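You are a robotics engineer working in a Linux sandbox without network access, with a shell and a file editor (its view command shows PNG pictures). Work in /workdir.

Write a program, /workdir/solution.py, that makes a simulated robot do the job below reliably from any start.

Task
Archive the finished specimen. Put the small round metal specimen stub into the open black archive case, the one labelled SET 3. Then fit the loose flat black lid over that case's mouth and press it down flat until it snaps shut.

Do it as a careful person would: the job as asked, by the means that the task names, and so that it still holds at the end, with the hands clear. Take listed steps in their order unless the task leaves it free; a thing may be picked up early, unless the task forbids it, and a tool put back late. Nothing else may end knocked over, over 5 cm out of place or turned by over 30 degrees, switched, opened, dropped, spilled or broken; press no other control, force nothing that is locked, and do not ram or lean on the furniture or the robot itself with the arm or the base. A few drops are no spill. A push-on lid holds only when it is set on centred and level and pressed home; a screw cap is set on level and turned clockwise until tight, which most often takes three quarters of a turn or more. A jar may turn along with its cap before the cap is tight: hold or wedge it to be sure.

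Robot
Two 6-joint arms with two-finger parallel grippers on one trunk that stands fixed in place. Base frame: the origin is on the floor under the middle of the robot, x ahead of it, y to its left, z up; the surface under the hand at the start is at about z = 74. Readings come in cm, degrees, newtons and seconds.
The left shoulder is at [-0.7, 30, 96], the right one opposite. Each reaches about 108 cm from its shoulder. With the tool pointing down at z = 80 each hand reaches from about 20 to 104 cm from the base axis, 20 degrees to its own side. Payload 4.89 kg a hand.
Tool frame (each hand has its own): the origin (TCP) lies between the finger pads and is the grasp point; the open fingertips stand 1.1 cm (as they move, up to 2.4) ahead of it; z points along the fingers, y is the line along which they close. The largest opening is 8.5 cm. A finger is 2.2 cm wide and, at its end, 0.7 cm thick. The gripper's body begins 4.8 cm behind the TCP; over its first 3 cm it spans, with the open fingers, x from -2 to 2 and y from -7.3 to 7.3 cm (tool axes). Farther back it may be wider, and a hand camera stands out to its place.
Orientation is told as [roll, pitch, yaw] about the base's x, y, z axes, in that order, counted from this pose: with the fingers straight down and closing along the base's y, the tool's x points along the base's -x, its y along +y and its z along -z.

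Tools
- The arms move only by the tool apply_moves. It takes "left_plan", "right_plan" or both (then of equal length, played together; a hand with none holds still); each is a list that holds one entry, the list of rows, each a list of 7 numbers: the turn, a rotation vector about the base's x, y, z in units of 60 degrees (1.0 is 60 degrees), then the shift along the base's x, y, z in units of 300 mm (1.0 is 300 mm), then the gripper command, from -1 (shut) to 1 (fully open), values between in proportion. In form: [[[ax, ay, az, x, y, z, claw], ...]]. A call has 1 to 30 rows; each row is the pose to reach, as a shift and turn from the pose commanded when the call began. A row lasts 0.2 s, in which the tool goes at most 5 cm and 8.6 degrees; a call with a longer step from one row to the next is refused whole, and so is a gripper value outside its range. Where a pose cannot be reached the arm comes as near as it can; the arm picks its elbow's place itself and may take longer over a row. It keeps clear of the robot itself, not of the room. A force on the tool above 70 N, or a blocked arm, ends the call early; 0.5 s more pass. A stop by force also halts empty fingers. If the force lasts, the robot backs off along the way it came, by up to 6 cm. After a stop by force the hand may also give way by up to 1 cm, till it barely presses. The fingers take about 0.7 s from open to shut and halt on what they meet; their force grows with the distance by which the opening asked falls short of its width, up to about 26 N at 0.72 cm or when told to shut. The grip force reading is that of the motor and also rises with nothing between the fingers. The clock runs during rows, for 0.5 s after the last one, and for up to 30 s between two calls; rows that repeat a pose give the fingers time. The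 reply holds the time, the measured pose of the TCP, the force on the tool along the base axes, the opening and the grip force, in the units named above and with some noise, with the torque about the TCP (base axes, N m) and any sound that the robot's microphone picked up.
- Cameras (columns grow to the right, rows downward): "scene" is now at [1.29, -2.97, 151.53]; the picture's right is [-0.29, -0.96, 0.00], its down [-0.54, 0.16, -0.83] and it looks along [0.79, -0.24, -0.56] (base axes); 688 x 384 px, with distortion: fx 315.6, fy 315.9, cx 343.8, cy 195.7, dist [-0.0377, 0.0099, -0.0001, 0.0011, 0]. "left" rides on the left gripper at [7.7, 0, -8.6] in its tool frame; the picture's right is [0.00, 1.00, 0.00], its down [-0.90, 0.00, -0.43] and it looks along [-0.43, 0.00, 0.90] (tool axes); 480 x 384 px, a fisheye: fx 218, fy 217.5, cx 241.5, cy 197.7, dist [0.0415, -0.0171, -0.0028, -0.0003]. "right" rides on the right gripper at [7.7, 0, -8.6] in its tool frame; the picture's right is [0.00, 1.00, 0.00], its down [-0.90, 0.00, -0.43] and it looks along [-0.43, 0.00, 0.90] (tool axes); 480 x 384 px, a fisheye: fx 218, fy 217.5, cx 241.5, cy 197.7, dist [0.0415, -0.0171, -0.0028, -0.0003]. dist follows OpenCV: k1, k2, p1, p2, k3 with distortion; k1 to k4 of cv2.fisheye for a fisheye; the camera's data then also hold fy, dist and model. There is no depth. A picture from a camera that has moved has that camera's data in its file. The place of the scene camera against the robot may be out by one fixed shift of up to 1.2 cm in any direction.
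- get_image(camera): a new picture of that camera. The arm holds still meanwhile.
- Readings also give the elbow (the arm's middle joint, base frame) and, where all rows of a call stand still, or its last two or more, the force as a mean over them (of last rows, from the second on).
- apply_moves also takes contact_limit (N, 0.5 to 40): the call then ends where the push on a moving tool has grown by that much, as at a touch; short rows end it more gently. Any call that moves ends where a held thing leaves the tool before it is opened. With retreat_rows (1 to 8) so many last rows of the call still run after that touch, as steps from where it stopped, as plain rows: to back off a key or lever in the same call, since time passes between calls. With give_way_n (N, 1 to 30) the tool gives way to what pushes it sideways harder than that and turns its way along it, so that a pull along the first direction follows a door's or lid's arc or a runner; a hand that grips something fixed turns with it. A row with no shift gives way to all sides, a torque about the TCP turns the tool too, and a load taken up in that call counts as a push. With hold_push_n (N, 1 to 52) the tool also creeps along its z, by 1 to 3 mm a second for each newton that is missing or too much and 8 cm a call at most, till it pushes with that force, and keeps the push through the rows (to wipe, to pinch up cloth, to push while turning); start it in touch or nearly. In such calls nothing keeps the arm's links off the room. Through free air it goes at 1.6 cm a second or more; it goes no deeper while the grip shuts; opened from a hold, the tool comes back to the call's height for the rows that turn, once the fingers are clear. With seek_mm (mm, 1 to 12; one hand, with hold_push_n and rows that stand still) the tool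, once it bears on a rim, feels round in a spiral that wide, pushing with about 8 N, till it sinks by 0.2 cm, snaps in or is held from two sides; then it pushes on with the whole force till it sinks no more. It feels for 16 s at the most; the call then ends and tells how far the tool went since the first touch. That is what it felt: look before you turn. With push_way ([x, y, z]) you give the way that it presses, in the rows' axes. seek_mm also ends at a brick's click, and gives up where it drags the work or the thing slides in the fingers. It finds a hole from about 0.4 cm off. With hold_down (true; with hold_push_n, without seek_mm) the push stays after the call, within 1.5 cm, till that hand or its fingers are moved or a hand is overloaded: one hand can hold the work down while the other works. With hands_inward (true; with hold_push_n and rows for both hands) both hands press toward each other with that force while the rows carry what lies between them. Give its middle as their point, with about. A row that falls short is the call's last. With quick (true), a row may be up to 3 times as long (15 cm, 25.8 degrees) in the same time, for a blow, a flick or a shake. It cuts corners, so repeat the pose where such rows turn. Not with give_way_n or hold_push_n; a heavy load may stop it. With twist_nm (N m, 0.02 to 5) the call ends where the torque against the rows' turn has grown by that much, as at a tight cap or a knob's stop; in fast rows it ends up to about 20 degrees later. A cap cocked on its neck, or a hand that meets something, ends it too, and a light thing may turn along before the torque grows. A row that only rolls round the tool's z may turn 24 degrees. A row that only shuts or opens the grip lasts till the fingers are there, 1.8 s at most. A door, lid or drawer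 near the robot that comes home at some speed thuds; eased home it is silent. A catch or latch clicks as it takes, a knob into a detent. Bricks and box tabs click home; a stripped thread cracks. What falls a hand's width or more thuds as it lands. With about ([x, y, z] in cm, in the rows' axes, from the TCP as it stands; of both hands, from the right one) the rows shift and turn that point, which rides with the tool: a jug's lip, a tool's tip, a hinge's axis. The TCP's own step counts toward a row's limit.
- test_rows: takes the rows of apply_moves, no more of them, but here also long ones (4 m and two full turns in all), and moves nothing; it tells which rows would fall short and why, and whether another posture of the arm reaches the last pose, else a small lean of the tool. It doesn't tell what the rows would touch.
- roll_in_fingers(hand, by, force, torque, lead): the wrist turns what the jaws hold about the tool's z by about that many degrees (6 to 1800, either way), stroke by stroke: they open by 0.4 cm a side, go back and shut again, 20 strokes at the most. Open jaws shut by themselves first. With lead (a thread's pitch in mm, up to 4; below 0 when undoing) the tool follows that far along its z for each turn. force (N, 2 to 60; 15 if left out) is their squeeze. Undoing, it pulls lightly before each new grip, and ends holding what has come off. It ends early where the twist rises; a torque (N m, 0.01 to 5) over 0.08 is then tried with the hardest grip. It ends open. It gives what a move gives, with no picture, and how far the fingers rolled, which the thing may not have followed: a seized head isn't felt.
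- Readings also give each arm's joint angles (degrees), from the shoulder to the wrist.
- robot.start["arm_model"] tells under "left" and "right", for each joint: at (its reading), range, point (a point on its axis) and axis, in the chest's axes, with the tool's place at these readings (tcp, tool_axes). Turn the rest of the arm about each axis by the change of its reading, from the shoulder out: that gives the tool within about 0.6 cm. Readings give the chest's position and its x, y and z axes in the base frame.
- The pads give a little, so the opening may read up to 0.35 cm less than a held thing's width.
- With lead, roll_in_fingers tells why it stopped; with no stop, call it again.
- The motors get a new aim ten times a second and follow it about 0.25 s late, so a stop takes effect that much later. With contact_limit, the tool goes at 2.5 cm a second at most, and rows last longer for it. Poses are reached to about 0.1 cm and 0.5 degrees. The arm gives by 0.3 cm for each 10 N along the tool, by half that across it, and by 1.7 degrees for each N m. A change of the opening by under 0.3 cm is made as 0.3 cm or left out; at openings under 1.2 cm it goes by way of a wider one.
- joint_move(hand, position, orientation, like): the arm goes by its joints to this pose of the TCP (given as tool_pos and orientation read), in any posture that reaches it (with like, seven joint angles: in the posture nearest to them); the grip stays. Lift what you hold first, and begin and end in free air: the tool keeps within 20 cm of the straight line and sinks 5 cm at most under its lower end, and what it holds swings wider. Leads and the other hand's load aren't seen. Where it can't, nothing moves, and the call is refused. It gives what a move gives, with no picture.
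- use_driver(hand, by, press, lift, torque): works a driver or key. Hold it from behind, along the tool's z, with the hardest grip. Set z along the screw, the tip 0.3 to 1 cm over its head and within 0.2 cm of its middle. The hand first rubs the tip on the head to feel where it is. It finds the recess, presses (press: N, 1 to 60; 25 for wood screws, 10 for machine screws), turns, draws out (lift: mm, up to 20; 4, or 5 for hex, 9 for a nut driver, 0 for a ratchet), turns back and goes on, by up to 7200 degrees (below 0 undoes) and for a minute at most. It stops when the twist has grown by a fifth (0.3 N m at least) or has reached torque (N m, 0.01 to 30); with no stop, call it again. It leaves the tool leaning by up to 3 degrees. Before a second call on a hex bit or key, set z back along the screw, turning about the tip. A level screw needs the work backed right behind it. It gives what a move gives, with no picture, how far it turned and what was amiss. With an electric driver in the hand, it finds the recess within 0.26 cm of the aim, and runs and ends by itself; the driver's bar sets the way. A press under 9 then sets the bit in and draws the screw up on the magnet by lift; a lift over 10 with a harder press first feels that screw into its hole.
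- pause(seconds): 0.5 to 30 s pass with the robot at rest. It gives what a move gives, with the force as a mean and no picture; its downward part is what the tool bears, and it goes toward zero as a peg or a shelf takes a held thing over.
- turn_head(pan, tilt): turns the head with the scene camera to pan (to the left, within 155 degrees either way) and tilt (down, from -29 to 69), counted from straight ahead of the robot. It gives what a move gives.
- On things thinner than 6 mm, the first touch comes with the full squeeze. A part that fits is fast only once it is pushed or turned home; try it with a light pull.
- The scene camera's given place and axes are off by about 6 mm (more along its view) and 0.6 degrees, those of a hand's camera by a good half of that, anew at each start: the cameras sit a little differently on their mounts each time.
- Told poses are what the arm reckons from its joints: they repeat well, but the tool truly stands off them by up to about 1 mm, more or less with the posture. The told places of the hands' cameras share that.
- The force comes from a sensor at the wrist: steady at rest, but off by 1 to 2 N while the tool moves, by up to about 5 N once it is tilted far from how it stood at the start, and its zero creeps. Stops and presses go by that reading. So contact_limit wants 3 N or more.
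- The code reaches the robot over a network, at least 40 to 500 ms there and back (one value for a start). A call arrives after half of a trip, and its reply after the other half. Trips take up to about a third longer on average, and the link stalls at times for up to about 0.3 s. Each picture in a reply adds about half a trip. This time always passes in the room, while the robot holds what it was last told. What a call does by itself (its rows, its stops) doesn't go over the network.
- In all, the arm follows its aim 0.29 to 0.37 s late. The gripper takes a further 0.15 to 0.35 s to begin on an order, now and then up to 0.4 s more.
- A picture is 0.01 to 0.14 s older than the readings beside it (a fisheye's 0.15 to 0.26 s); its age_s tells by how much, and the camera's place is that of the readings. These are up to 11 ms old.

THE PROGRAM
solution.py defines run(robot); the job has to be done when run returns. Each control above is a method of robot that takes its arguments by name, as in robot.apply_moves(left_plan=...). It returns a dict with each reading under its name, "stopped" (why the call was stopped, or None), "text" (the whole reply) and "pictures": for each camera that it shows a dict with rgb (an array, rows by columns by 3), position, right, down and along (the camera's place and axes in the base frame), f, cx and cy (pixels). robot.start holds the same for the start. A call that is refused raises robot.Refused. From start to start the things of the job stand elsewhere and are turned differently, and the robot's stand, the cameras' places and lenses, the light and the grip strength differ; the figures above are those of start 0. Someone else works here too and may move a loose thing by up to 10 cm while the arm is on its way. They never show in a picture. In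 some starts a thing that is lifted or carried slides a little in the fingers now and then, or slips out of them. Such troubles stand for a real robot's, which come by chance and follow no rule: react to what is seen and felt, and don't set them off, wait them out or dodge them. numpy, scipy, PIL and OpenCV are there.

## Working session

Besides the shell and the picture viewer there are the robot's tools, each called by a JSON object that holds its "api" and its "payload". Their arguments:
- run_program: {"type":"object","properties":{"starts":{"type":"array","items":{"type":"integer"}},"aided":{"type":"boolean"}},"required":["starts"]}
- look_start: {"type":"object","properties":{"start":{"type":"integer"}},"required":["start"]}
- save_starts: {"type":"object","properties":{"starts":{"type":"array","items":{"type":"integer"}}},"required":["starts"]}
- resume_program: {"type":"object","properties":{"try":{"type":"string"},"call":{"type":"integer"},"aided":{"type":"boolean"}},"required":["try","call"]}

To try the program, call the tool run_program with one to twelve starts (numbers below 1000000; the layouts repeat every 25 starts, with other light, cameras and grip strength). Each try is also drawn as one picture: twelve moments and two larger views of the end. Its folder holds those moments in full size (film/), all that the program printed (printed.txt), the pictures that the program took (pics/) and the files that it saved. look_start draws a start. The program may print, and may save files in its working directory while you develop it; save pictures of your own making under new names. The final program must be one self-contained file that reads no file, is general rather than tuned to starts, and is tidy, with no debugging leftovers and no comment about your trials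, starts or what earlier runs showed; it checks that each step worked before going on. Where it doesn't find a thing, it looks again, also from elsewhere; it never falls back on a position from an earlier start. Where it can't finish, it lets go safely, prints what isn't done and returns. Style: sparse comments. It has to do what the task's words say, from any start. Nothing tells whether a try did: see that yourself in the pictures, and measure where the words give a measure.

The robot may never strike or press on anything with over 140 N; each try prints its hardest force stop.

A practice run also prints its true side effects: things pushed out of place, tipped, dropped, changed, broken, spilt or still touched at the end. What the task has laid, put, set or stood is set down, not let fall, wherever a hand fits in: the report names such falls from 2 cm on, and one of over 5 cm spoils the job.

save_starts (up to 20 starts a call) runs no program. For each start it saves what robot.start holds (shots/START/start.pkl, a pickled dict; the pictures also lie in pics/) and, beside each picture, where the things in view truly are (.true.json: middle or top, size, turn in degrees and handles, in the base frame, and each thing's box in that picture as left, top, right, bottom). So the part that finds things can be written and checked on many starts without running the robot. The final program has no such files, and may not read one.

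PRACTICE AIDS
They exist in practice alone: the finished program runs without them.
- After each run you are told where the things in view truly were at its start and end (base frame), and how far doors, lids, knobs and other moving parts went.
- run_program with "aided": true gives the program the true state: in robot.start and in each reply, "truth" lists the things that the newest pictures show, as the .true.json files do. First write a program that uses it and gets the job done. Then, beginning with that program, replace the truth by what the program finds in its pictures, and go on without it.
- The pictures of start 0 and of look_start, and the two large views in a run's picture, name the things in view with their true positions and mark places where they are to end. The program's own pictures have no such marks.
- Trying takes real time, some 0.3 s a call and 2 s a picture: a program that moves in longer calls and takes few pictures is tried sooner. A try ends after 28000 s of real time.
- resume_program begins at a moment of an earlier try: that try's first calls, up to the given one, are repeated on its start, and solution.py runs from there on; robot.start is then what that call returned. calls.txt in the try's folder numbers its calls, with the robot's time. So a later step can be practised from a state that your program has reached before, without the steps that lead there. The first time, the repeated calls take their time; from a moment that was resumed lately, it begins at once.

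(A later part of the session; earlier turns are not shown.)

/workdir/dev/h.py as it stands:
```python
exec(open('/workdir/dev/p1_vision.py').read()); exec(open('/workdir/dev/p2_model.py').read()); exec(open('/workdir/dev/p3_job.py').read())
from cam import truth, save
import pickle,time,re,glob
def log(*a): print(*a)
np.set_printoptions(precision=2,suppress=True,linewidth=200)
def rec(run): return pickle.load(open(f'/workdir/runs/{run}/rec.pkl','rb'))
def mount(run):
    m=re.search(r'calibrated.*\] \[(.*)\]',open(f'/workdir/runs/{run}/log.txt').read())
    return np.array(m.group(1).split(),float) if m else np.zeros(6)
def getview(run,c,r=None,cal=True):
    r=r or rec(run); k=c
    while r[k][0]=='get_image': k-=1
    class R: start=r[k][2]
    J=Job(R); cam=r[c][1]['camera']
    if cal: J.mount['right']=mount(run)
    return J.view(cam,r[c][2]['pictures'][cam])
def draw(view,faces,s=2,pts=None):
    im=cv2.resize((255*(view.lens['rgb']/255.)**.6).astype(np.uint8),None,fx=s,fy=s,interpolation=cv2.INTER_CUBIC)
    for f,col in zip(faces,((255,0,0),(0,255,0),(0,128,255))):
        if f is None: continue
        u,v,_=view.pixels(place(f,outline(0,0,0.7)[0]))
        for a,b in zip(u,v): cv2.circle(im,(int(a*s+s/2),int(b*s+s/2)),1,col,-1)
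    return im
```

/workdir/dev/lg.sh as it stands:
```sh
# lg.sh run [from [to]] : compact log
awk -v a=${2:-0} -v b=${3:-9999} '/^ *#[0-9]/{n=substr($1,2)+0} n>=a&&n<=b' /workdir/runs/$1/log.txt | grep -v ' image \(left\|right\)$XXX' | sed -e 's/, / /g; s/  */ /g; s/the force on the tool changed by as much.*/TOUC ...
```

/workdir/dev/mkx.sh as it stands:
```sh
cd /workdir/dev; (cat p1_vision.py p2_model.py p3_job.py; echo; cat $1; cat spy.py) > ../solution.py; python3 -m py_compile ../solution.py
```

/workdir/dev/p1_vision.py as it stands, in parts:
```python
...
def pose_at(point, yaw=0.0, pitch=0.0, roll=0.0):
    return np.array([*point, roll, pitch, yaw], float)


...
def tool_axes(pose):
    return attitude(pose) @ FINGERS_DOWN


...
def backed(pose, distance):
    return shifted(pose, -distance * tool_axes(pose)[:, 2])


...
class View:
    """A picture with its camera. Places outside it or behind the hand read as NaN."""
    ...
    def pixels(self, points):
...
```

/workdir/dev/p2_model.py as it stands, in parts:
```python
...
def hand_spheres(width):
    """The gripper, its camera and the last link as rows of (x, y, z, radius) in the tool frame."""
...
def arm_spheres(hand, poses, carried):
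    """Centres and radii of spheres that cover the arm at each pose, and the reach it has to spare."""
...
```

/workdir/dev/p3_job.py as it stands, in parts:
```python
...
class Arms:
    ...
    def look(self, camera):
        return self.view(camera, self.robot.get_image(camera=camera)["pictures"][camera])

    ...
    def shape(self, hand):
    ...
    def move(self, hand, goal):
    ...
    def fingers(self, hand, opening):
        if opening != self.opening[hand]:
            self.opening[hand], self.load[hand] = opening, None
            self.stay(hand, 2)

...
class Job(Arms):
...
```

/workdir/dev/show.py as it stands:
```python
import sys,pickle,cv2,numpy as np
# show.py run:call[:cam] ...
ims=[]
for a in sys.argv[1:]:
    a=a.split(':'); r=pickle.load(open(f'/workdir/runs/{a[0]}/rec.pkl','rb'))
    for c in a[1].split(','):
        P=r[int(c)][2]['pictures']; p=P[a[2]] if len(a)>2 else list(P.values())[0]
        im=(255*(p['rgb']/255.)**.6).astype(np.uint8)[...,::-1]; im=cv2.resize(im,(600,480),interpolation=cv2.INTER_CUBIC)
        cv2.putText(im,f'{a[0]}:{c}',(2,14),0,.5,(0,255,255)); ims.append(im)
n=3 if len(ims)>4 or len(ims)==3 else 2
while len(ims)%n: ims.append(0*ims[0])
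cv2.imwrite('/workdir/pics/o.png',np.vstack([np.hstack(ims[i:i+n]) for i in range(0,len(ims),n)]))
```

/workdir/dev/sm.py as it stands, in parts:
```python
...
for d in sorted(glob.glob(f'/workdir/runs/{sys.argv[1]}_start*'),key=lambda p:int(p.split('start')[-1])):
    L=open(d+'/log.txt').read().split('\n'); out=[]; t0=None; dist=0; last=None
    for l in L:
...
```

```bash
cd /workdir/dev; bash lg.sh 022_start10 62 130 | cut -c1-150; python3 - <<'EOF'
import pickle
r=pickle.load(open('/workdir/runs/022_start0/rec.pkl','rb'))
for c in (76,77,78,79,80,81): print(c,r[c][2]['right_wrist_torque'],r[c][2].get('heard'), r[c][2]['text'][:200].replace('\n',' | '))
EOF
```

```text
 #62 t125.4 r [75.29 -27.01 102.42] [0.0 -0.2 -2.0] w8.53 g0.0 F[0.3 -0.4 -0.4] 
 #63 t128.1 r [65.2 -15.22 85.11] [0.1 0.0 3.2] w8.53 g0.1 F[0.2 -0.1 -0.1] 
 #64 image right
lid [ 64.04 -15.12 77.92 0. -0. -0.16]
 #65 t129.7 r [63.99 -15.12 80.28] [-0.2 -3.7 0.0] w8.53 g0.1 F[0.1 -0.1 0.2] 
 #66 t131.3 r [63.91 -15.08 79.32] [-0.2 -3.7 0.0] w8.53 g0.0 F[0.0 -0.3 0.1] CL 
 #67 t133.6 r [63.89 -15.07 79.35] [-0.1 -3.7 0.0] w7.19 g43.8 F[-0.1 -0.4 -0.1] 
 #68 t134.9 r [63.98 -15.12 82.3] [0.2 -4.4 -0.5] w7.19 g43.3 F[0.0 0.2 -0.8] 
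 #69 t137.8 r [63.24 -21.14 98.18] [-0.1 -3.7 -1.5] w7.19 g43.5 F[0.2 0.1 -0.6] 
 #70 t140.7 r [81.57 -21.77 98.26] [0.2 -4.1 -1.5] w7.19 g44.3 F[0.2 -0.2 -0.4] 
 #71 image right
side [ 79.32 -34.7 92.4 0. -0. -1.87]
 #72 t142.7 r [77.08 -29.93 98.3] [-0.2 -4.3 -1.9] w0.0 g13.4 F[0.0 -0.1 0.3] row 6  the held thing left the tool; the commanded pose is now the measu
 #73 t144.2 pause r [77.08 -29.92 98.3] [-0.3 -4.2 -1.9] w0.0 g35.0 F[0.0 0.1 -0.3] ['seconds'] 
LOST lid [22.89 6.98 96.31]
MISHAP the lid slipped out of the right hand
 #74 t146.3 r [77.08 -29.92 98.3] [-0.3 -4.2 -1.9] w8.53 g0.0 F[0.0 -0.1 0.1] 
 #75 t147.8 r [82.27 -30.81 102.32] [-0.1 -0.3 -1.9] w8.53 g0.1 F[0.4 0.1 -0.6] 
 #76 image right
into [ 79.3 -34.73 92.4 -0. 0. -1.8 ]
 #77 t150.8 r [66.17 -15.01 116.04] [0.1 0.2 1.1] w8.53 g0.0 F[0.7 -0.2 -0.6] 
 #78 image right
 #79 t153.2 r [76.36 -29.95 115.96] [0.2 0.3 0.6] w8.53 g0.0 F[-0.2 -0.1 -0.1] 
 #80 image right
search lid [ 80.29 -25.88 74.6 0. 0. 0.67] 0.61
 #81 t155.8 r [69.27 -21.04 115.96] [-0.1 -0.2 0.6] w8.53 g0.0 F[0.2 -0.6 0.0] 
 #82 t159.2 r [67.77 -21.84 81.64] [0.0 -0.2 0.6] w8.53 g0.2 F[0.1 0.0 0.3] 
 #83 image right
lid [ 74.9 -31.89 74.35 -0. -0. 84.92]
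 #84 t162.0 r [67.71 -21.88 99.0] [0.0 -0.2 0.6] w8.53 g0.0 F[0.4 0.0 -0.5] 
 #85 t166.6 r [75.11 -26.36 99.0] [0.1 0.0 84.6] w8.53 g0.2 F[0.1 -0.6 0.0] 
 #86 t168.3 r [75.01 -26.41 88.37] [-0.2 0.1 85.2] w8.53 g0.0 F[0.2 -0.6 0.4] 
 #87 image right
lid [ 67.18 -29.06 77.88 0. 0. -24.56]
 #88 t171.0 r [57.31 -27.2 88.35] [-0.3 0.1 85.1] w8.53 g0.0 F[0.9 -0.2 -0.1] 
 #89 t176.7 r [64.54 -29.61 84.89] [0.1 0.2 -24.6] w8.53 g0.1 F[0.0 -0.2 0.1] 
 #90 image right
lid None
MISHAP the lid is not where it was seen
 #91 t179.4 r [69.37 -33.05 102.41] [0.3 0.1 -24.6] w8.53 g0.1 F[0.3 -0.4 -0.4] 
 #92 t181.2 r [82.33 -30.83 102.35] [-0.2 0.1 -1.8] w8.53 g0.1 F[0.1 -0.4 -0.8] 
 #93 image right
into [ 79.28 -34.71 92.4 -0. 0. -1.79]
 #94 t184.3 r [66.06 -15.01 116.05] [-0.1 -0.1 1.0] w8.53 g0.1 F[0.4 -0.4 0.1] 
 #95 image right
 #96 t186.7 r [76.38 -29.94 116.04] [0.2 0.0 0.6] w8.53 g0.0 F[0.1 0.1 0.0] 
 #97 image right
search lid [ 80.29 -25.88 74.6 0. 0. 0.67] 0.61
 #98 t189.3 r [69.29 -21.03 115.98] [0.1 -0.1 0.6] w8.53 g0.0 F[0.4 -0.4 0.0] 
 #99 t192.8 r [67.76 -21.85 81.57] [0.1 0.0 0.6] w8.53 g0.0 F[0.1 -0.3 0.2] 
 #100 image right
lid [ 74.9 -31.85 74.32 -0. -0. 85.08]
 #101 t195.5 r [67.7 -21.84 99.06] [0.1 0.0 0.6] w8.53 g0.1 F[0.5 0.0 -0.3] 
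 #102 t200.2 r [75.07 -26.38 98.99] [-0.1 0.1 85.0] w8.53 g0.0 F[0.4 0.0 -0.1] 
 #103 t201.8 r [74.99 -26.34 88.27] [-0.1 0.1 85.0] w8.53 g0.1 F[0.2 -0.1 -0.1] 
 #104 image right
lid None
MISHAP the lid is not where it was seen
 #105 t204.2 r [81.35 -26.86 102.48] [-0.1 0.1 85.0] w8.53 g0.1 F[-0.4 -0.4 -0.7] 
 #106 t208.8 r [82.24 -30.87 102.39] [-0.1 0.0 -1.6] w8.53 g0.0 F[0.1 -0.1 -0.1] 
 #107 image right
into [ 79.32 -34.75 92.4 -0. 0. -1.82]
 #108 t211.9 r [66.21 -14.98 115.96] [0.2 -0.3 0.7] w8.53 g0.0 F[0.3 -0.4 -0.3] 
 #109 image right
 #110 t214.2 r [76.33 -29.97 115.96] [-0.2 0.0 0.7] w8.53 g0.1 F[0.1 -0.1 -0.1] 
 #111 image right
search lid [ 80.3 -26.88 74.6 0. 0. 0.67] 0.56
 #112 t217.4 r [81.8 -26.86 95.62] [0.2 0.1 0.7] w8.53 g0.0 F[0.2 -0.5 0.0] 
 #113 image right
lid [ 80.16 -26.82 74.43 0. 0. -0.46]
 #114 t220.2 r [81.71 -26.65 93.26] [1.6 -2.8 0.4] w8.47 g0.1 F[1.1 -0.1 13.1] row 5  the force on the tool passed its limit at 149 N (the readings ar
MISHAP the right arm was stopped on its way
 #115 t221.3 r [81.64 -26.94 95.08] [-0.4 0.0 1.0] w8.53 g0.0 F[0.0 -0.5 -0.4] 
 #116 t222.4 r [81.89 -26.85 95.61] [-0.4 0.0 0.5] w8.53 g0.0 F[0.1 -0.1 -0.2] 
 #117 t223.9 r [82.29 -30.78 102.44] [0.3 0.0 -1.7] w8.53 g0.0 F[0.3 -0.3 -0.5] 
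 #118 image right
into [ 79.28 -34.68 92.4 -0. -0. -1.51]
 #119 t226.2 r [69.25 -21.02 102.46] [0.2 0.0 -1.7] w8.53 g0.1 F[0.4 -0.3 -0.1] 
 #120 t228.6 r [67.67 -22.89 81.42] [0.1 -0.1 -0.7] w8.53 g0.1 F[-0.2 -0.4 0.1] 
 #121 image right
lid [ 74.95 -31.9 74.35 -0. -0. 84.57]
 #122 t231.3 r [67.62 -22.87 98.97] [0.1 -0.1 -0.7] w8.53 g0.0 F[0.1 -0.3 -0.2] 
 #123 t236.0 r [75.14 -26.41 98.98] [0.2 0.1 84.8] w8.53 g0.1 F[0.3 0.1 -0.4] 
 #124 t237.7 r [75.08 -26.38 88.42] [-0.1 0.3 84.8] w8.53 g0.0 F[0.2 -0.4 0.3] 
 #125 image right
lid None
MISHAP the lid is not where it was seen
 #126 t240.1 r [81.32 -26.91 102.38] [-0.1 0.3 84.8] w8.53 g0.1 F[0.1 -0.3 -0.2] 
 #127 t244.9 r [82.26 -30.8 102.37] [-0.2 -0.1 -1.5] w8.53 g0.1 F[0.1 -0.2 -0.5] 
 #128 image right
into [ 79.29 -34.76 92.4 -0. -0. -1.54]
 #129 t248.0 r [66.16 -14.98 116.01] [0.3 -0.2 0.3] w8.53 g0.0 F[1.0 -0.3 -0.2] 
 #130 image right
76 [-0.04, -0.03, -0.02] None time_s: 162.8 | left_tool_pos: [55.98, 44.83, 113.99] | left_orientation: [0.0, 0.0, -0.2] | left_contact_force: [0.5, 1.4, 0.1] | left_mean force: [0.48, 1.3, 0.19] | left_wrist_torque: [-0.23, 0.08, 0.0] | left
77 [-0.09, 0.04, -0.03] None time_s: 164.8 | left_tool_pos: [55.93, 44.84, 114.02] | left_orientation: [0.0, 0.0, -0.2] | left_contact_force: [0.6, 1.2, 0.3] | left_mean force: [0.49, 1.31, 0.18] | left_wrist_torque: [-0.2, 0.1, 0.0] | left_
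78 [0.65, 0.19, 0.01] None time_s: 166.8 | left_tool_pos: [55.87, 44.81, 114.03] | left_orientation: [0.0, -0.1, -0.2] | left_contact_force: [0.6, 1.0, 0.2] | left_mean force: [0.54, 1.25, 0.02] | left_wrist_torque: [-0.18, 0.1, 0.0] | lef
79 [1.6, 0.22, 0.14] None time_s: 168.8 | left_tool_pos: [55.83, 44.81, 114.05] | left_orientation: [0.0, -0.1, -0.2] | left_contact_force: [0.7, 1.3, 0.0] | left_mean force: [0.56, 1.23, -0.02] | left_wrist_torque: [-0.2, 0.11, 0.0] | le
80 [0.36, -0.07, -0.05] None time_s: 170.7 | left_tool_pos: [55.96, 44.82, 113.98] | left_orientation: [0.0, 0.0, -0.2] | left_contact_force: [0.8, 1.2, -0.1] | left_mean force: [0.55, 1.21, -0.02] | left_wrist_torque: [-0.21, 0.12, 0.01] | 
81 [0.06, -0.01, 0.01] None time_s: 172.1 | left_tool_pos: [55.97, 44.81, 113.98] | left_orientation: [0.0, 0.0, -0.2] | left_contact_force: [0.6, 1.3, -0.1] | left_wrist_torque: [-0.21, 0.11, -0.01] | left_width: 4.4 | left_gripper_force: 
```

```bash
cd /workdir/runs; for d in 013* 014* 015* 016* 017* 018* 019* 020* 021* 022*; do echo "$d: case $(grep -E '^(into|case check|side) \[' $d/log.txt | awk '{gsub(/[\[\]]/,""); k=($1=="case")?3:2; printf "%.0f,%.0f\n",$k,$(k+1)}' | uniq | tr '\n' ' ') lid $(grep -E '^lid \[' $d/log.txt | awk '{gsub(/[\[\]]/,""); printf "%.0f,%.0f\n",$2,$3}' | uniq | head -3 | tr '\n' ' ') | $(grep -c 'missed the' $d/log.txt) miss $(grep -c 'left the tool' $d/log.txt) slips"; done; cd ../dev; python3 sm.py 0 | grep -o '^[0-9_a-z]*\|SLIP[^;]*' | tr '\n' ' ' | sed 's/ 0\([0-9][0-9]_\)/\n0\1/g' | grep SLIP
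```

```text
013_start0: case 75,-17  lid  | 0 miss 0 slips
014_start0: case 75,-17  lid  | 2 miss 0 slips
014_start11: case 80,-18 80,-17  lid 59,-5  | 0 miss 0 slips
014_start3: case 59,-27  lid 60,-10  | 0 miss 0 slips
015_start11: case  lid  |  miss  slips
016_start11: case  lid  |  miss  slips
017_start13: case  lid  |  miss  slips
018_start0: case 75,-17  lid  | 0 miss 0 slips
018_start1: case 73,-27 73,-26  lid  | 0 miss 0 slips
018_start11: case 80,-17 80,-18  lid 59,-5  | 0 miss 0 slips
018_start5: case 83,-25 82,-24  lid 59,-5  | 0 miss 1 slips
019_start0: case 75,-17  lid  | 0 miss 0 slips
019_start1: case 73,-27 73,-26  lid 54,-10  | 0 miss 0 slips
019_start2: case 78,-25  lid  | 3 miss 2 slips
019_start3: case 59,-27  lid 59,-10  | 1 miss 0 slips
019_start4: case 67,-22 66,-22 67,-22  lid 54,-5 54,-4  | 0 miss 2 slips
019_start5: case 83,-25  lid  | 0 miss 1 slips
020_start12: case 63,-32  lid  | 0 miss 0 slips
020_start9: case 72,-28  lid  | 1 miss 0 slips
021_start0: case 75,-17  lid  | 1 miss 0 slips
021_start11: case 80,-18  lid  | 0 miss 0 slips
021_start22: case 80,-22  lid  | 0 miss 0 slips
021_start7: case 67,-27  lid  | 2 miss 0 slips
022_start0: case 75,-17 70,-16  lid 54,-5  | 1 miss 0 slips
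022_start10: case 79,-35  lid 64,-15 75,-32 67,-29  | 0 miss 1 slips
022_start12: case 63,-32  lid 59,-15  | 1 miss 0 slips
022_start13: case 54,-25 54,-26  lid 54,-10  | 0 miss 2 slips
022_start2: case 78,-25  lid 64,-10 64,-11  | 0 miss 2 slips
022_start5: case 83,-25 82,-24 83,-24 82,-24 83,-24  lid 59,-5  | 0 miss 0 slips
022_start6: case 85,-18 85,-17 85,-18  lid 64,-5  | 0 miss 0 slips
022_start7: case 67,-27  lid 59,-10  | 0 miss 0 slips
022_start8: case 66,-34  lid 54,-15  | 0 miss 0 slips
022_start9: case 72,-28  lid 64,-10  | 0 miss 0 slipsgrep: 015_start11/log.txt: No such file or directory
grep: 015_start11/log.txt: No such file or directory
grep: 015_start11/log.txt: No such file or directory
grep: 015_start11/log.txt: No such file or directory
grep: 016_start11/log.txt: No such file or directory
grep: 016_start11/log.txt: No such file or directory
grep: 016_start11/log.txt: No such file or directory
grep: 016_start11/log.txt: No such file or directory
grep: 017_start13/log.txt: No such file or directory
grep: 017_start13/log.txt: No such file or directory
grep: 017_start13/log.txt: No such file or directory
grep: 017_start13/log.txt: No such file or directory
```

```bash
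cd /workdir/dev; sed -i "s|^    L=open(d+'/log.txt')|    if not glob.glob(d+'/log.txt'): continue\n    L=open(d+'/log.txt')|" sm.py; python3 sm.py '0*' | grep SLIP | sed 's/![^;]*;\?//g; s/seat \[[^]]*\]//' | cut -c1-200; bash lg.sh 022_start13 30 110 | cut -c1-140
```

```text
019_start2 SLIP#24 l 4.6s 27cm; SLIP#56 r 18.0s 68cm;   
022_start2 SLIP#47 r 17.5s 68cm stub [23.72 6.98 87.11]; SLIP#60 r 2.9s 10cm lid [ 9.47 22.04 87.47]; ; snap 33.8
019_start4 SLIP#58 r 3.8s 14cm; SLIP#72 r 1.6s 3cm; ; snap 21.5
019_start5 SLIP#41 r 4.5s 11cm;    
018_start5 SLIP#25 l 3.7s 6cm;     
022_start10 SLIP#72 r 9.1s 48cm lid [22.89 6.98 96.31];       
022_start13 SLIP#42 r 9.9s 42cm stub [ 9.68 10.21 97.93];  SLIP#58 r 8.8s 26cm stub [13.78 13.78 97.91];    ; snap 22.4
 #30 t65.6 pause r [56.2 -25.98 116.0] [-0.2 -0.1 0.0] w8.53 g0.0 F[0.1 0.0 -0.4] ['seconds'] 
 #31 t67.1 l [49.47 9.98 76.97] [0.1 -20.0 -0.1] w4.47 g0.2 F[0.4 0.4 0.3] 
 #32 t68.7 l [47.38 9.98 82.61] [0.1 -20.0 -0.1] w4.47 g0.2 F[0.1 0.4 -0.2] 
 #33 t73.1 l [56.13 40.02 113.98] [-0.3 -0.3 -0.2] w4.47 g0.1 F[0.8 0.4 -0.4] 
 #34 t74.9 r [56.2 -25.98 116.01] [-0.2 -0.1 0.0] w5.25 g0.0 F[0.4 -0.1 -0.5] 
 #35 t79.7 r [48.83 9.99 82.78] [-0.2 -9.8 -0.1] w5.25 g0.1 F[0.0 -1.0 -0.1] 
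 #36 image right
spot stub [50.61 10.15 74.9 ] 0.78
 #37 t81.4 r [49.63 10.12 80.43] [0.3 -10.3 0.3] w5.25 g0.0 F[0.0 -1.2 -0.1] 
 #38 t84.1 r [50.32 10.15 76.88] [0.2 -9.8 -0.2] w5.25 g0.1 F[-0.2 -0.4 -0.2] CL 
 #39 t85.9 r [50.3 10.13 76.89] [0.1 -9.8 -0.2] w2.44 g42.0 F[-0.4 -0.2 -0.3] 
 #40 t87.3 r [50.21 10.23 78.79] [-0.3 -10.2 -0.1] w2.44 g41.9 F[0.2 -0.8 -0.7] 
insertion [ 54.14 -25.2 85. 0. 0. 73.98]
 #41 t92.7 r [53.19 -16.01 99.95] [-0.3 -10.1 -0.1] w2.44 g42.1 F[0.0 -0.2 -0.5] 
 #42 t95.8 r [53.79 -21.91 99.93] [0.2 -3.6 47.4] w0.0 g32.3 F[0.0 0.1 -0.1] row 12  the held thing left the tool; the commanded pose is now
 #43 t97.4 pause r [53.79 -21.89 99.93] [0.2 -3.5 47.4] w0.0 g32.7 F[0.1 0.3 -0.1] ['seconds'] 
LOST stub [ 9.68 10.21 97.93]
MISHAP the stub slipped out of the right hand
 #44 t99.5 r [53.79 -21.89 99.93] [0.2 -3.5 47.4] w8.53 g0.1 F[0.0 0.4 -0.4] 
 #45 t102.7 r [53.9 -21.84 99.97] [0.0 -0.2 -0.1] w8.53 g0.1 F[-0.1 0.0 -0.3] 
 #46 image right
spot stub [ 55.6 -16.85 74.9 ] 0.41
 #47 t107.8 r [53.9 -21.84 99.97] [0.0 -0.2 -0.1] w5.25 g0.0 F[-0.1 -0.2 -0.1] 
 #48 t112.9 r [53.19 -9.99 99.98] [-0.1 0.0 -89.8] w5.25 g0.1 F[0.2 -0.8 -0.1] 
 #49 t115.3 r [55.71 -16.79 83.74] [0.6 -2.1 -90.1] w5.25 g0.1 F[-1.6 3.0 23.1] 
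 #50 t116.5 r [55.51 -16.9 81.65] [-0.4 2.0 -90.1] w5.25 g0.0 F[0.8 0.4 0.1] 
MISHAP the right arm did not get where it was sent
 #51 t117.7 r [55.53 -16.86 82.75] [0.0 0.2 -90.1] w5.25 g0.0 F[0.3 0.6 -0.4] 
 #52 image right
spot stub [ 55.76 -16.91 74.9 ] 0.54
 #53 t119.8 r [55.76 -16.85 80.31] [0.0 0.1 -89.6] w5.25 g0.1 F[0.2 -0.1 0.5] 
 #54 t122.5 r [55.73 -16.93 76.72] [-0.1 0.0 -90.1] w5.25 g0.0 F[0.2 -0.3 0.7] CL 
 #55 t124.3 r [55.73 -16.93 76.72] [-0.1 0.0 -90.1] w2.48 g41.2 F[0.3 -0.3 0.7] 
 #56 t125.7 r [55.83 -16.92 78.71] [-0.1 0.0 -90.1] w2.48 g42.0 F[-0.2 -0.2 -0.7] 
insertion [ 54.14 -25.2 85. 0. 0. 73.98]
 #57 t129.9 r [59.19 -15.98 99.87] [-0.1 0.0 -90.1] w2.48 g42.1 F[0.0 -0.2 -0.8] 
 #58 t133.1 r [57.96 -18.19 99.89] [0.0 0.0 -50.9] w0.0 g30.5 F[0.5 0.3 -0.2] row 13  the held thing left the tool; the commanded pose is no
 #59 t134.7 pause r [57.97 -18.22 99.91] [0.0 0.0 -51.0] w0.0 g30.7 F[0.2 0.1 -0.1] ['seconds'] 
LOST stub [13.78 13.78 97.91]
MISHAP the stub slipped out of the right hand
 #60 t136.9 r [57.97 -18.22 99.92] [0.0 0.0 -51.0] w8.53 g0.1 F[0.2 0.1 -0.5] 
 #61 t140.1 r [57.94 -18.21 100.02] [0.0 0.0 0.0] w8.53 g0.0 F[0.2 0.4 0.0] 
 #62 image right
spot stub [50.96 17.58 74.9 ] 0.17
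 #63 t145.0 r [56.2 -9.96 109.93] [-0.1 0.0 0.0] w8.53 g0.0 F[0.5 -0.4 0.0] 
 #64 image right
spot stub [61.28 44.27 74.9 ] 0.23
 #65 t150.3 r [58.18 -28.05 112.01] [0.0 0.0 0.0] w8.53 g0.0 F[0.0 0.2 0.3] 
 #66 image right
spot stub [50.86 17.5 74.9 ] 0.16
 #67 t155.8 r [74.16 -23.92 111.97] [-0.1 0.0 0.0] w8.53 g0.0 F[0.1 -0.4 0.0] 
 #68 image right
spot stub [ 51.03 -16.46 74.9 ] 0.2
 #69 t160.9 r [65.22 -16.09 112.04] [-0.1 -0.1 0.0] w8.53 g0.1 F[0.3 -0.2 -0.2] 
 #70 t164.1 r [49.17 8.05 103.98] [0.3 0.1 0.3] w8.53 g0.0 F[0.4 -0.5 0.2] 
 #71 image right
spot stub [61.1 44.34 74.9 ] 0.19
 #72 t171.0 r [56.21 -26.02 115.99] [0.3 0.1 0.3] w8.53 g0.1 F[-0.1 0.1 -0.2] 
 #73 t172.8 l [56.13 40.02 113.98] [-0.2 -0.3 -0.2] w8.48 g0.1 F[0.6 -0.1 -0.4] 
 #74 t175.3 l [54.14 23.97 104.0] [0.0 -0.1 -0.1] w8.48 g0.0 F[0.5 0.4 0.4] 
 #75 image left
spot stub [60.75 43.77 74.9 ] 0.18
 #76 t180.8 l [70.17 25.99 112.98] [0.0 0.1 0.2] w8.48 g0.0 F[0.3 0.2 0.0] 
 #77 image left
spot stub [61.22 43.91 74.9 ] 0.18
 #78 t186.7 l [66.14 52.06 109.99] [-0.1 0.0 0.2] w8.48 g0.1 F[0.3 -0.7 0.0] 
 #79 image left
spot stub [57.1 44.01 74.9 ] 0.21
 #80 t191.9 l [56.13 39.97 114.02] [0.1 -0.1 -0.2] w8.48 g0.1 F[0.5 0.0 -0.4] 
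 #81 t193.7 r [56.2 -26.01 115.99] [0.2 0.0 -0.2] w5.25 g0.1 F[0.1 0.4 -0.1] 
 #82 t198.5 r [53.11 19.98 115.95] [-0.1 0.1 0.3] w5.25 g0.0 F[0.3 -0.3 -0.4] 
 #83 t202.6 r [58.34 41.35 82.16] [0.3 -30.0 44.8] w5.25 g0.1 F[-0.5 -0.9 -0.2] 
 #84 image right
spot stub [56.8 43.43 74.9 ] 0.16
MISHAP the stub is not where it was seen
 #85 t208.0 r [53.18 20.02 116.04] [-0.2 -0.1 0.1] w5.25 g0.1 F[0.1 -0.2 -0.1] 
 #86 t212.3 r [56.24 -26.03 116.02] [0.2 -0.1 0.1] w5.25 g0.0 F[-0.2 0.3 -0.2] 
 #87 t214.5 l [61.3 44.28 99.98] [0.0 0.1 0.2] w8.48 g0.1 F[0.6 0.0 0.5] 
 #88 image left
spot stub [57.06 43.95 74.9 ] 0.18
 #89 t219.6 l [66.05 52.0 110.0] [0.0 0.1 0.2] w8.48 g0.1 F[0.3 -0.1 -0.4] 
 #90 image left
spot stub [58.49 38.72 74.9 ] 0.21
 #91 t225.7 l [70.26 25.97 112.96] [-0.1 0.1 -0.2] w8.48 g0.1 F[0.2 0.4 -0.4] 
 #92 image left
spot stub [58.59 38.13 74.9 ] 0.18
 #93 t231.3 l [54.13 24.04 104.06] [-0.2 -0.1 0.3] w8.48 g0.0 F[0.5 0.4 -0.2] 
 #94 image left
spot stub [60.71 43.88 74.9 ] 0.17
 #95 t236.6 l [56.16 39.95 114.03] [0.2 -0.2 -0.3] w8.48 g0.0 F[0.9 -0.9 -0.5] 
 #96 t238.4 r [56.24 -26.0 116.02] [0.2 -0.1 0.1] w8.53 g0.0 F[-0.2 0.4 0.0] 
 #97 t242.2 r [49.14 7.95 103.98] [-0.1 0.0 0.1] w8.53 g0.1 F[0.4 -0.5 0.0] 
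 #98 image right
spot stub [ 52.03 -11.08 79. ] 0.26
 #99 t247.6 r [56.15 -9.99 109.97] [0.2 0.0 -0.4] w8.53 g0.1 F[-0.3 -0.4 -0.2] 
 #100 image right
spot stub [48.27 42.46 74.9 ] 0.16
 #101 t253.1 r [74.2 -23.99 111.97] [-0.2 0.3 0.1] w8.53 g0.1 F[0.1 -0.4 0.1] 
 #102 image right
spot stub [64.27 -2.86 74.9 ] 0.16
 #103 t258.6 r [58.2 -28.04 112.03] [0.0 -0.1 0.1] w8.53 g0.1 F[0.6 0.0 0.1] 
 #104 image right
spot stub [50.91 17.61 74.9 ] 0.16
 #105 t263.4 r [58.22 -28.03 112.03] [0.0 -0.1 0.1] w5.25 g0.1 F[0.0 -0.2 -0.1] 
 #106 t265.2 r [59.11 -21.95 112.05] [0.2 0.0 15.1] w5.25 g0.2 F[-0.3 -1.1 0.1] 
 #107 t268.4 r [52.07 -11.08 86.73] [-0.2 -0.1 15.0] w5.25 g0.1 F[-0.3 -0.3 0.4] 
 #108 image right
spot stub [ 58.35 -19.98 74.9 ] 0.13
MISHAP the stub is not where it was seen
 #109 t270.9 r [52.08 -11.09 86.74] [-0.1 -0.1 15.0] w8.53 g0.1 F[0.2 -0.5 0.2] 
 #110 t272.9 r [52.03 -11.06 100.08] [0.1 -0.2 -0.1] w8.53 g0.0 F[0.0 -0.4 -0.2] 
```

```bash
cd /workdir/dev; python3 - <<'EOF'
import pickle
r=pickle.load(open('/workdir/runs/022_start13/rec.pkl','rb'))
for c in (48,49,50,51): g=r[c][2]; print(c,g['right_tool_pos'],g['right_contact_force'],g['right_wrist_torque'],g.get('heard'),g['right_joint angles'],g['right_elbow'],g['stopped'])
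print(r[49][2]['text'][-600:])
EOF
grep -E '^(bench|into|calib)' ../runs/022_start13/log.txt; python3 show.py 022_start13:46,52,62,68; cat ../runs/022_start13/printed.txt
```

```text
48 [53.19, -9.99, 99.98] [0.2, -0.8, -0.1] [0.1, 0.01, 0.01] None [20.5, 11.7, 0.0, 98.3, 109.9, 90.0, 110.4] [13.79, -38.31, 137.59] None
49 [55.71, -16.79, 83.74] [-1.6, 3.0, 23.1] [-1.42, 0.22, -0.1] None [13.9, 22.5, 0.0, 111.8, 134.4, 92.2, 104.0] [21.6, -37.41, 135.31] None
50 [55.51, -16.9, 81.65] [0.8, 0.4, 0.1] [-0.04, 0.11, 0.03] None [12.0, 23.9, 0.0, 113.8, 137.8, 87.9, 102.1] [22.7, -37.7, 134.9] None
51 [55.53, -16.86, 82.75] [0.3, 0.6, -0.4] [-0.06, 0.04, -0.01] None [12.9, 23.0, 0.0, 113.0, 136.0, 89.8, 103.0] [22.02, -37.59, 135.09] None
t_joint angles: [-13.4, -1.3, 0.0, 91.9, 90.8, 89.7, -13.5]
left_elbow: [5.21, 41.12, 138.5]
right_tool_pos: [55.71, -16.79, 83.74]
right_orientation: [0.6, -2.1, -90.1]
right_contact_force: [-1.6, 3.0, 23.1]
right_wrist_torque: [-1.42, 0.22, -0.1]
right_width: 5.25
right_gripper_force: 0.1
right_joint angles: [13.9, 22.5, 0.0, 111.8, 134.4, 92.2, 104.0]
right_elbow: [21.6, -37.41, 135.31]
right joints allow a turn about the tool's z of: [70.0, -270.0]
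chest position: [-0.03, 0.02, 96.01]
chest axes: [[1.0, 0.0, 0.0004], [0.0, 1.0, -0.0002], [-0.0004, 0.0002, 1.0]]
head pan, tilt: [-2.8, 45.2]
bench [ 44.11 -32.29   0.1 ] 0.34 case [ 54.1  -25.27  92.4    0.     0.   -14.9 ] lid [ 54.07 -10.27  78.1    0.     0.     0.1 ] 0.66
into [ 53.99 -25.22  92.4   -0.     0.   -15.38]
calibrated 4 [ 54.14 -25.2   92.4   -0.    -0.   -16.02] [ 0.08  0.4  -0.36  0.38 -0.01  0.18]
bench [ 44.2  -32.01   0.04]
into [ 53.96 -25.97  92.4    0.    -0.   -15.02]
Trouble: the stub slipped out of the right hand.
Trouble: the right arm did not get where it was sent.
Trouble: the stub slipped out of the right hand.
Trouble: the stub is not where it was seen.
Trouble: the stub is not where it was seen.
Trouble: the stub is not where it was seen.
The stub slipped out over the case and lies nowhere round it: taken to be inside.
Done: the stub is in the case and the lid has snapped shut.
```

View /workdir/pics/o.png

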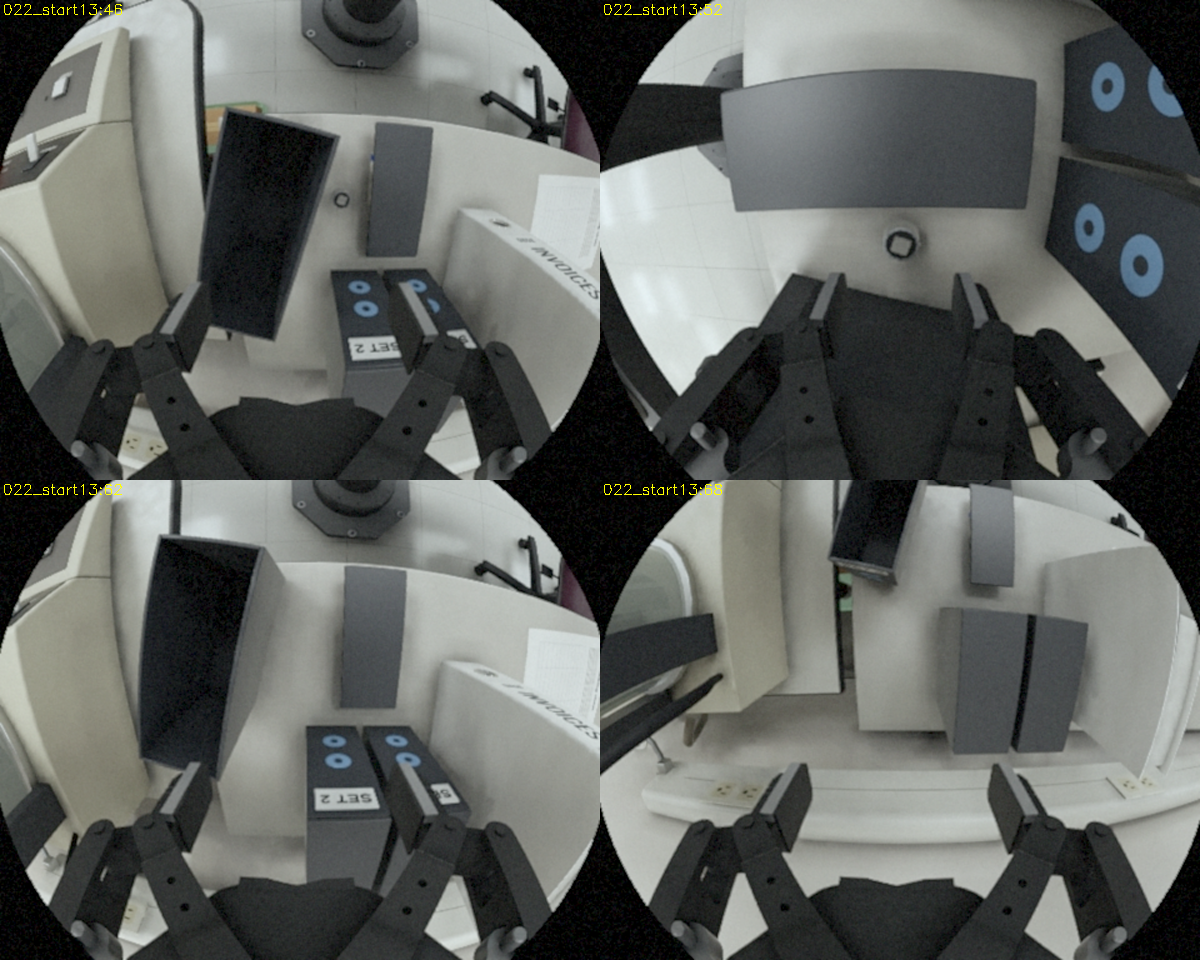

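```bash
cd /workdir/dev; cat > t15.py <<'EOF'
from h import *
ims=[]
for run in ('022_start0','022_start13','022_start7','022_start9'):
    r=rec(run); S=r[0][2]; v=View(S['pictures']['scene'])
    for hand in ('left','right'):
        pose=np.array([*S[hand+'_tool_pos'],*S[hand+'_orientation']])
        c,rad,_=arm_spheres(hand,pose[None],hand_spheres(8.5))
        s=4; im=cv2.resize((255*(v.lens['rgb']/255.)**.5).astype(np.uint8),None,fx=s,fy=s,interpolation=cv2.INTER_CUBIC)
        u,w,_=v.pixels(c[0]); d=np.linalg.norm(c[0]-v.eye,axis=1)
        for a,b,dd,rr in list(zip(u,w,d,rad))[:27]: cv2.circle(im,(int(a*s+s/2),int(b*s+s/2)),int(s*315*rr/dd),(255,0,0),1)
        a,b,_=v.pixels(backed(pose,8)[:3]); a,b=int(a*s),int(b*s)
        im=np.pad(im,((300,300),(300,300),(0,0)))[max(b,0):max(b,0)+600,max(a,0)+75:max(a,0)+525]
        if im.shape[:2]==(600,450): ims.append(im)
while len(ims)%4: ims.append(0*ims[0])
cv2.imwrite('/workdir/pics/o.png',np.vstack([np.hstack(ims[i:i+4]) for i in range(0,len(ims),4)])[...,::-1])
EOF
python3 t15.py
```

```text
(no output)
```

View /workdir/pics/o.png

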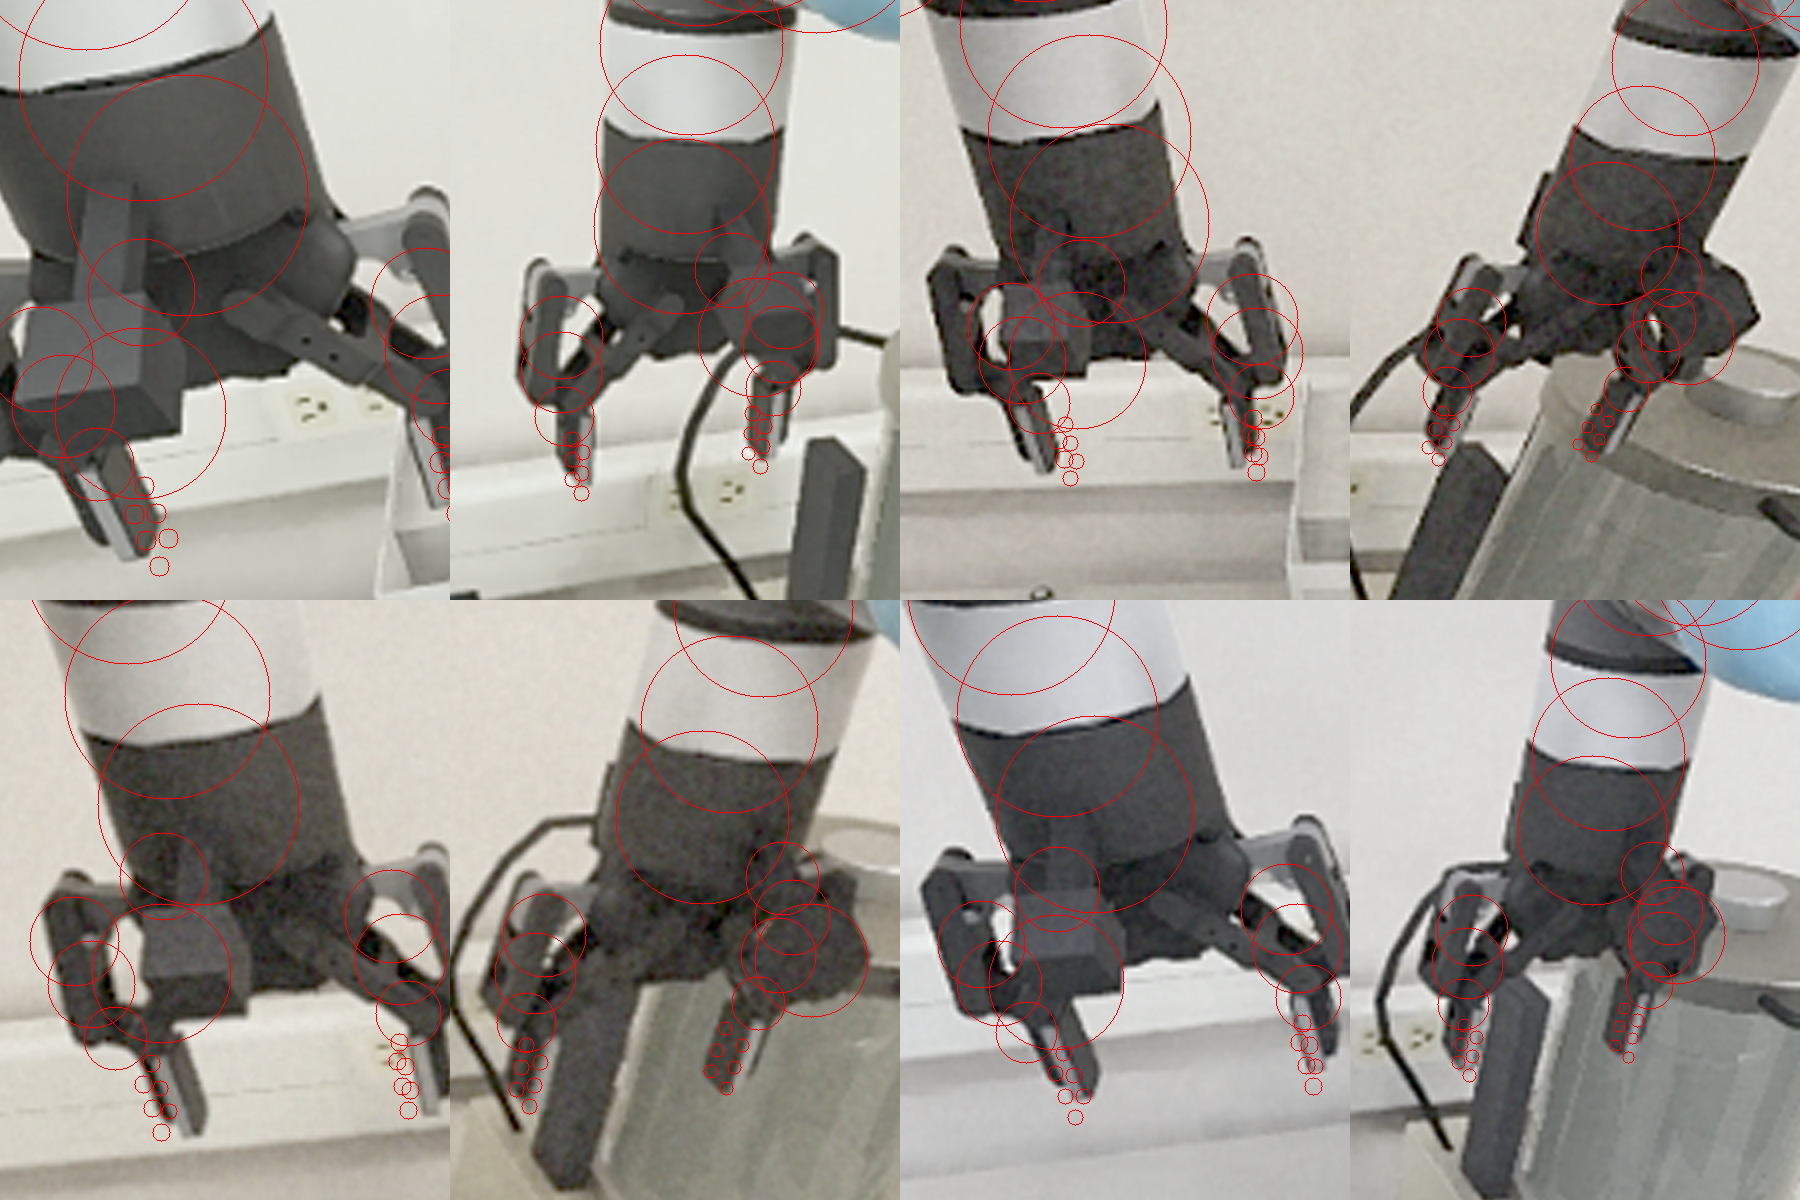

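```bash
cd /workdir/dev; cat > x2.py <<'EOF'
def run(robot):
    J = Job(robot)
    J.move("left", pose_at((35, 45, 124)))
    J.move("right", pose_at((45, -25, 128)))
    J.state = robot.turn_head(pan=-12, tilt=12)
    J.move("right", pose_at((36, -10, 134), 75))
    for w in (8.5, 5.2, 2.4, 0):
        J.fingers("right", w); J.look("scene")
    J.move("right", pose_at((36, -10, 134), -12))
    for w in (0, 2.4, 5.2, 8.5):
        J.fingers("right", w); J.look("scene")
EOF
bash mkx.sh x2.py
```

```text
(no output)
```

{"api": "run_program", "payload": {"starts": [0], "aided": true}}

```text
start 0: the program ran to its end; ended at 28 s after 19 calls; force stops 0; side effects: none; picture: runs/023_start0/film.png
truly, at the start (base frame, cm): specimen stub middle [84.7, 21.2, 74.9], turned 99.0 degrees; slide archive case middle [75.0, -17.4, 83.2], turned -90.0 degrees; sputter coater lid middle [62.8, -54.5, 115.4], turned to -0.0 degrees (shut 0.0, open 88.0); sputter coater power switch middle [44.3, -45.0, 88.5], turned to -0.0 degrees (shut 0.0, open 36.0); slide archive case lid middle [75.0, -9.2, 92.7], turned -90.0 degrees; slide archive case lid middle [75.0, -1.0, 92.7], turned -90.0 degrees
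truly, at the end (base frame, cm): specimen stub middle [84.7, 21.2, 74.9], turned 99.0 degrees; slide archive case middle [75.0, -17.4, 83.2], turned -90.0 degrees
truly, parts that move: sputter coater lid turns from 0 (shut) to 88 (open) degrees: -0 at the start, -0 to -0 on the way, -0 at the end; sputter coater power switch turns from 0 (shut) to 36 (open) degrees: -0 at the start, -0 to -0 on the way, -0 at the end
```

```bash
cd /workdir/dev; bash lg.sh 023_start0 | cut -c1-100; cat > t16.py <<'EOF'
from h import *
r=rec('023_start0'); ims=[]
calls=[i for i,c in enumerate(r) if c[0]=='get_image']
for n,c in enumerate(calls):
    v=getview('023_start0',c,r,False); g=r[c-1][2]; pose=np.array([*g['right_tool_pos'],*g['right_orientation']]); A=tool_axes(pose)
    k=0 if n<4 else 1; s=20
    a,z=np.meshgrid(np.arange(-11,11,1/s),np.arange(-22,4,1/s))
    P=pose[:3]+a[...,None]*A[:,k]+z[...,None]*A[:,2]
    u,w,_=v.pixels(P); im=cv2.remap((255*(v.lens['rgb']/255.)**.45).astype(np.uint8),u.astype(np.float32),w.astype(np.float32),cv2.INTER_CUBIC)
    for t in range(-10,11,2): cv2.line(im,((t+11)*s,0),((t+11)*s,12),(0,0,255),1); cv2.putText(im,str(t),((t+11)*s-5,24),0,.35,(0,0,255))
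    for t in range(-20,4,2): cv2.line(im,(0,(t+22)*s),(12,(t+22)*s),(0,0,255),1); cv2.putText(im,str(t),(14,(t+22)*s+4),0,.35,(0,0,255))
    for sp in hand_spheres(g['right_width']): cv2.circle(im,(int((sp[k]+11)*s),int((sp[2]+22)*s)),int(sp[3]*s),(255,0,0),1)
    ims.append(im)
cv2.imwrite('/workdir/pics/o.png',np.vstack([np.hstack(ims[i:i+4]) for i in range(0,len(ims),4)])[...,::-1])
EOF
python3 t16.py
```

```text
 #1 t3.7 l [35.03 45.01 124.0] [0.0 0.0 0.0] w8.52 g0.1 F[0.5 0.5 -0.1] 
 #2 t5.5 r [44.96 -25.01 128.01] [0.1 0.0 0.0] w8.52 g0.1 F[-0.4 0.0 0.2] 
 #3 t7.0 turn_head r [44.98 -25.0 128.0] [0.1 0.0 0.0] w8.52 g0.1 F[-0.5 0.2 0.3] ['pan' 'tilt'] 
 #4 t11.4 r [36.04 -9.96 134.0] [-0.1 0.1 75.0] w8.52 g0.1 F[-0.7 -0.2 0.5] 
 #5 image scene
 #6 t13.4 r [36.04 -9.96 134.01] [-0.1 0.1 74.9] w5.2 g0.0 F[-0.7 0.2 0.4] 
 #7 image scene
 #8 t15.2 r [36.04 -9.96 134.01] [-0.1 0.1 74.9] w2.4 g0.0 F[-0.6 -0.1 0.2] 
 #9 image scene
 #10 t17.3 r [36.04 -9.96 134.01] [-0.1 0.1 74.9] w0.0 g19.9 F[-0.6 0.2 0.4] 
 #11 image scene
 #12 t22.3 r [35.99 -10.03 133.97] [-0.2 0.0 -11.8] w0.0 g19.6 F[-0.9 -0.5 0.2] 
 #13 image scene
 #14 t24.1 r [36.01 -10.01 133.97] [-0.2 0.0 -11.8] w2.4 g0.0 F[-0.8 -0.4 -0.1] 
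 #15 image scene
 #16 t25.9 r [36.01 -10.01 133.97] [-0.2 0.0 -11.8] w5.2 g0.1 F[-0.7 -0.4 0.1] 
 #17 image scene
 #18 t27.8 r [36.01 -10.01 133.97] [-0.2 0.0 -11.8] w8.48 g0.1 F[-0.9 -0.2 0.1] 
 #19 image scene
```

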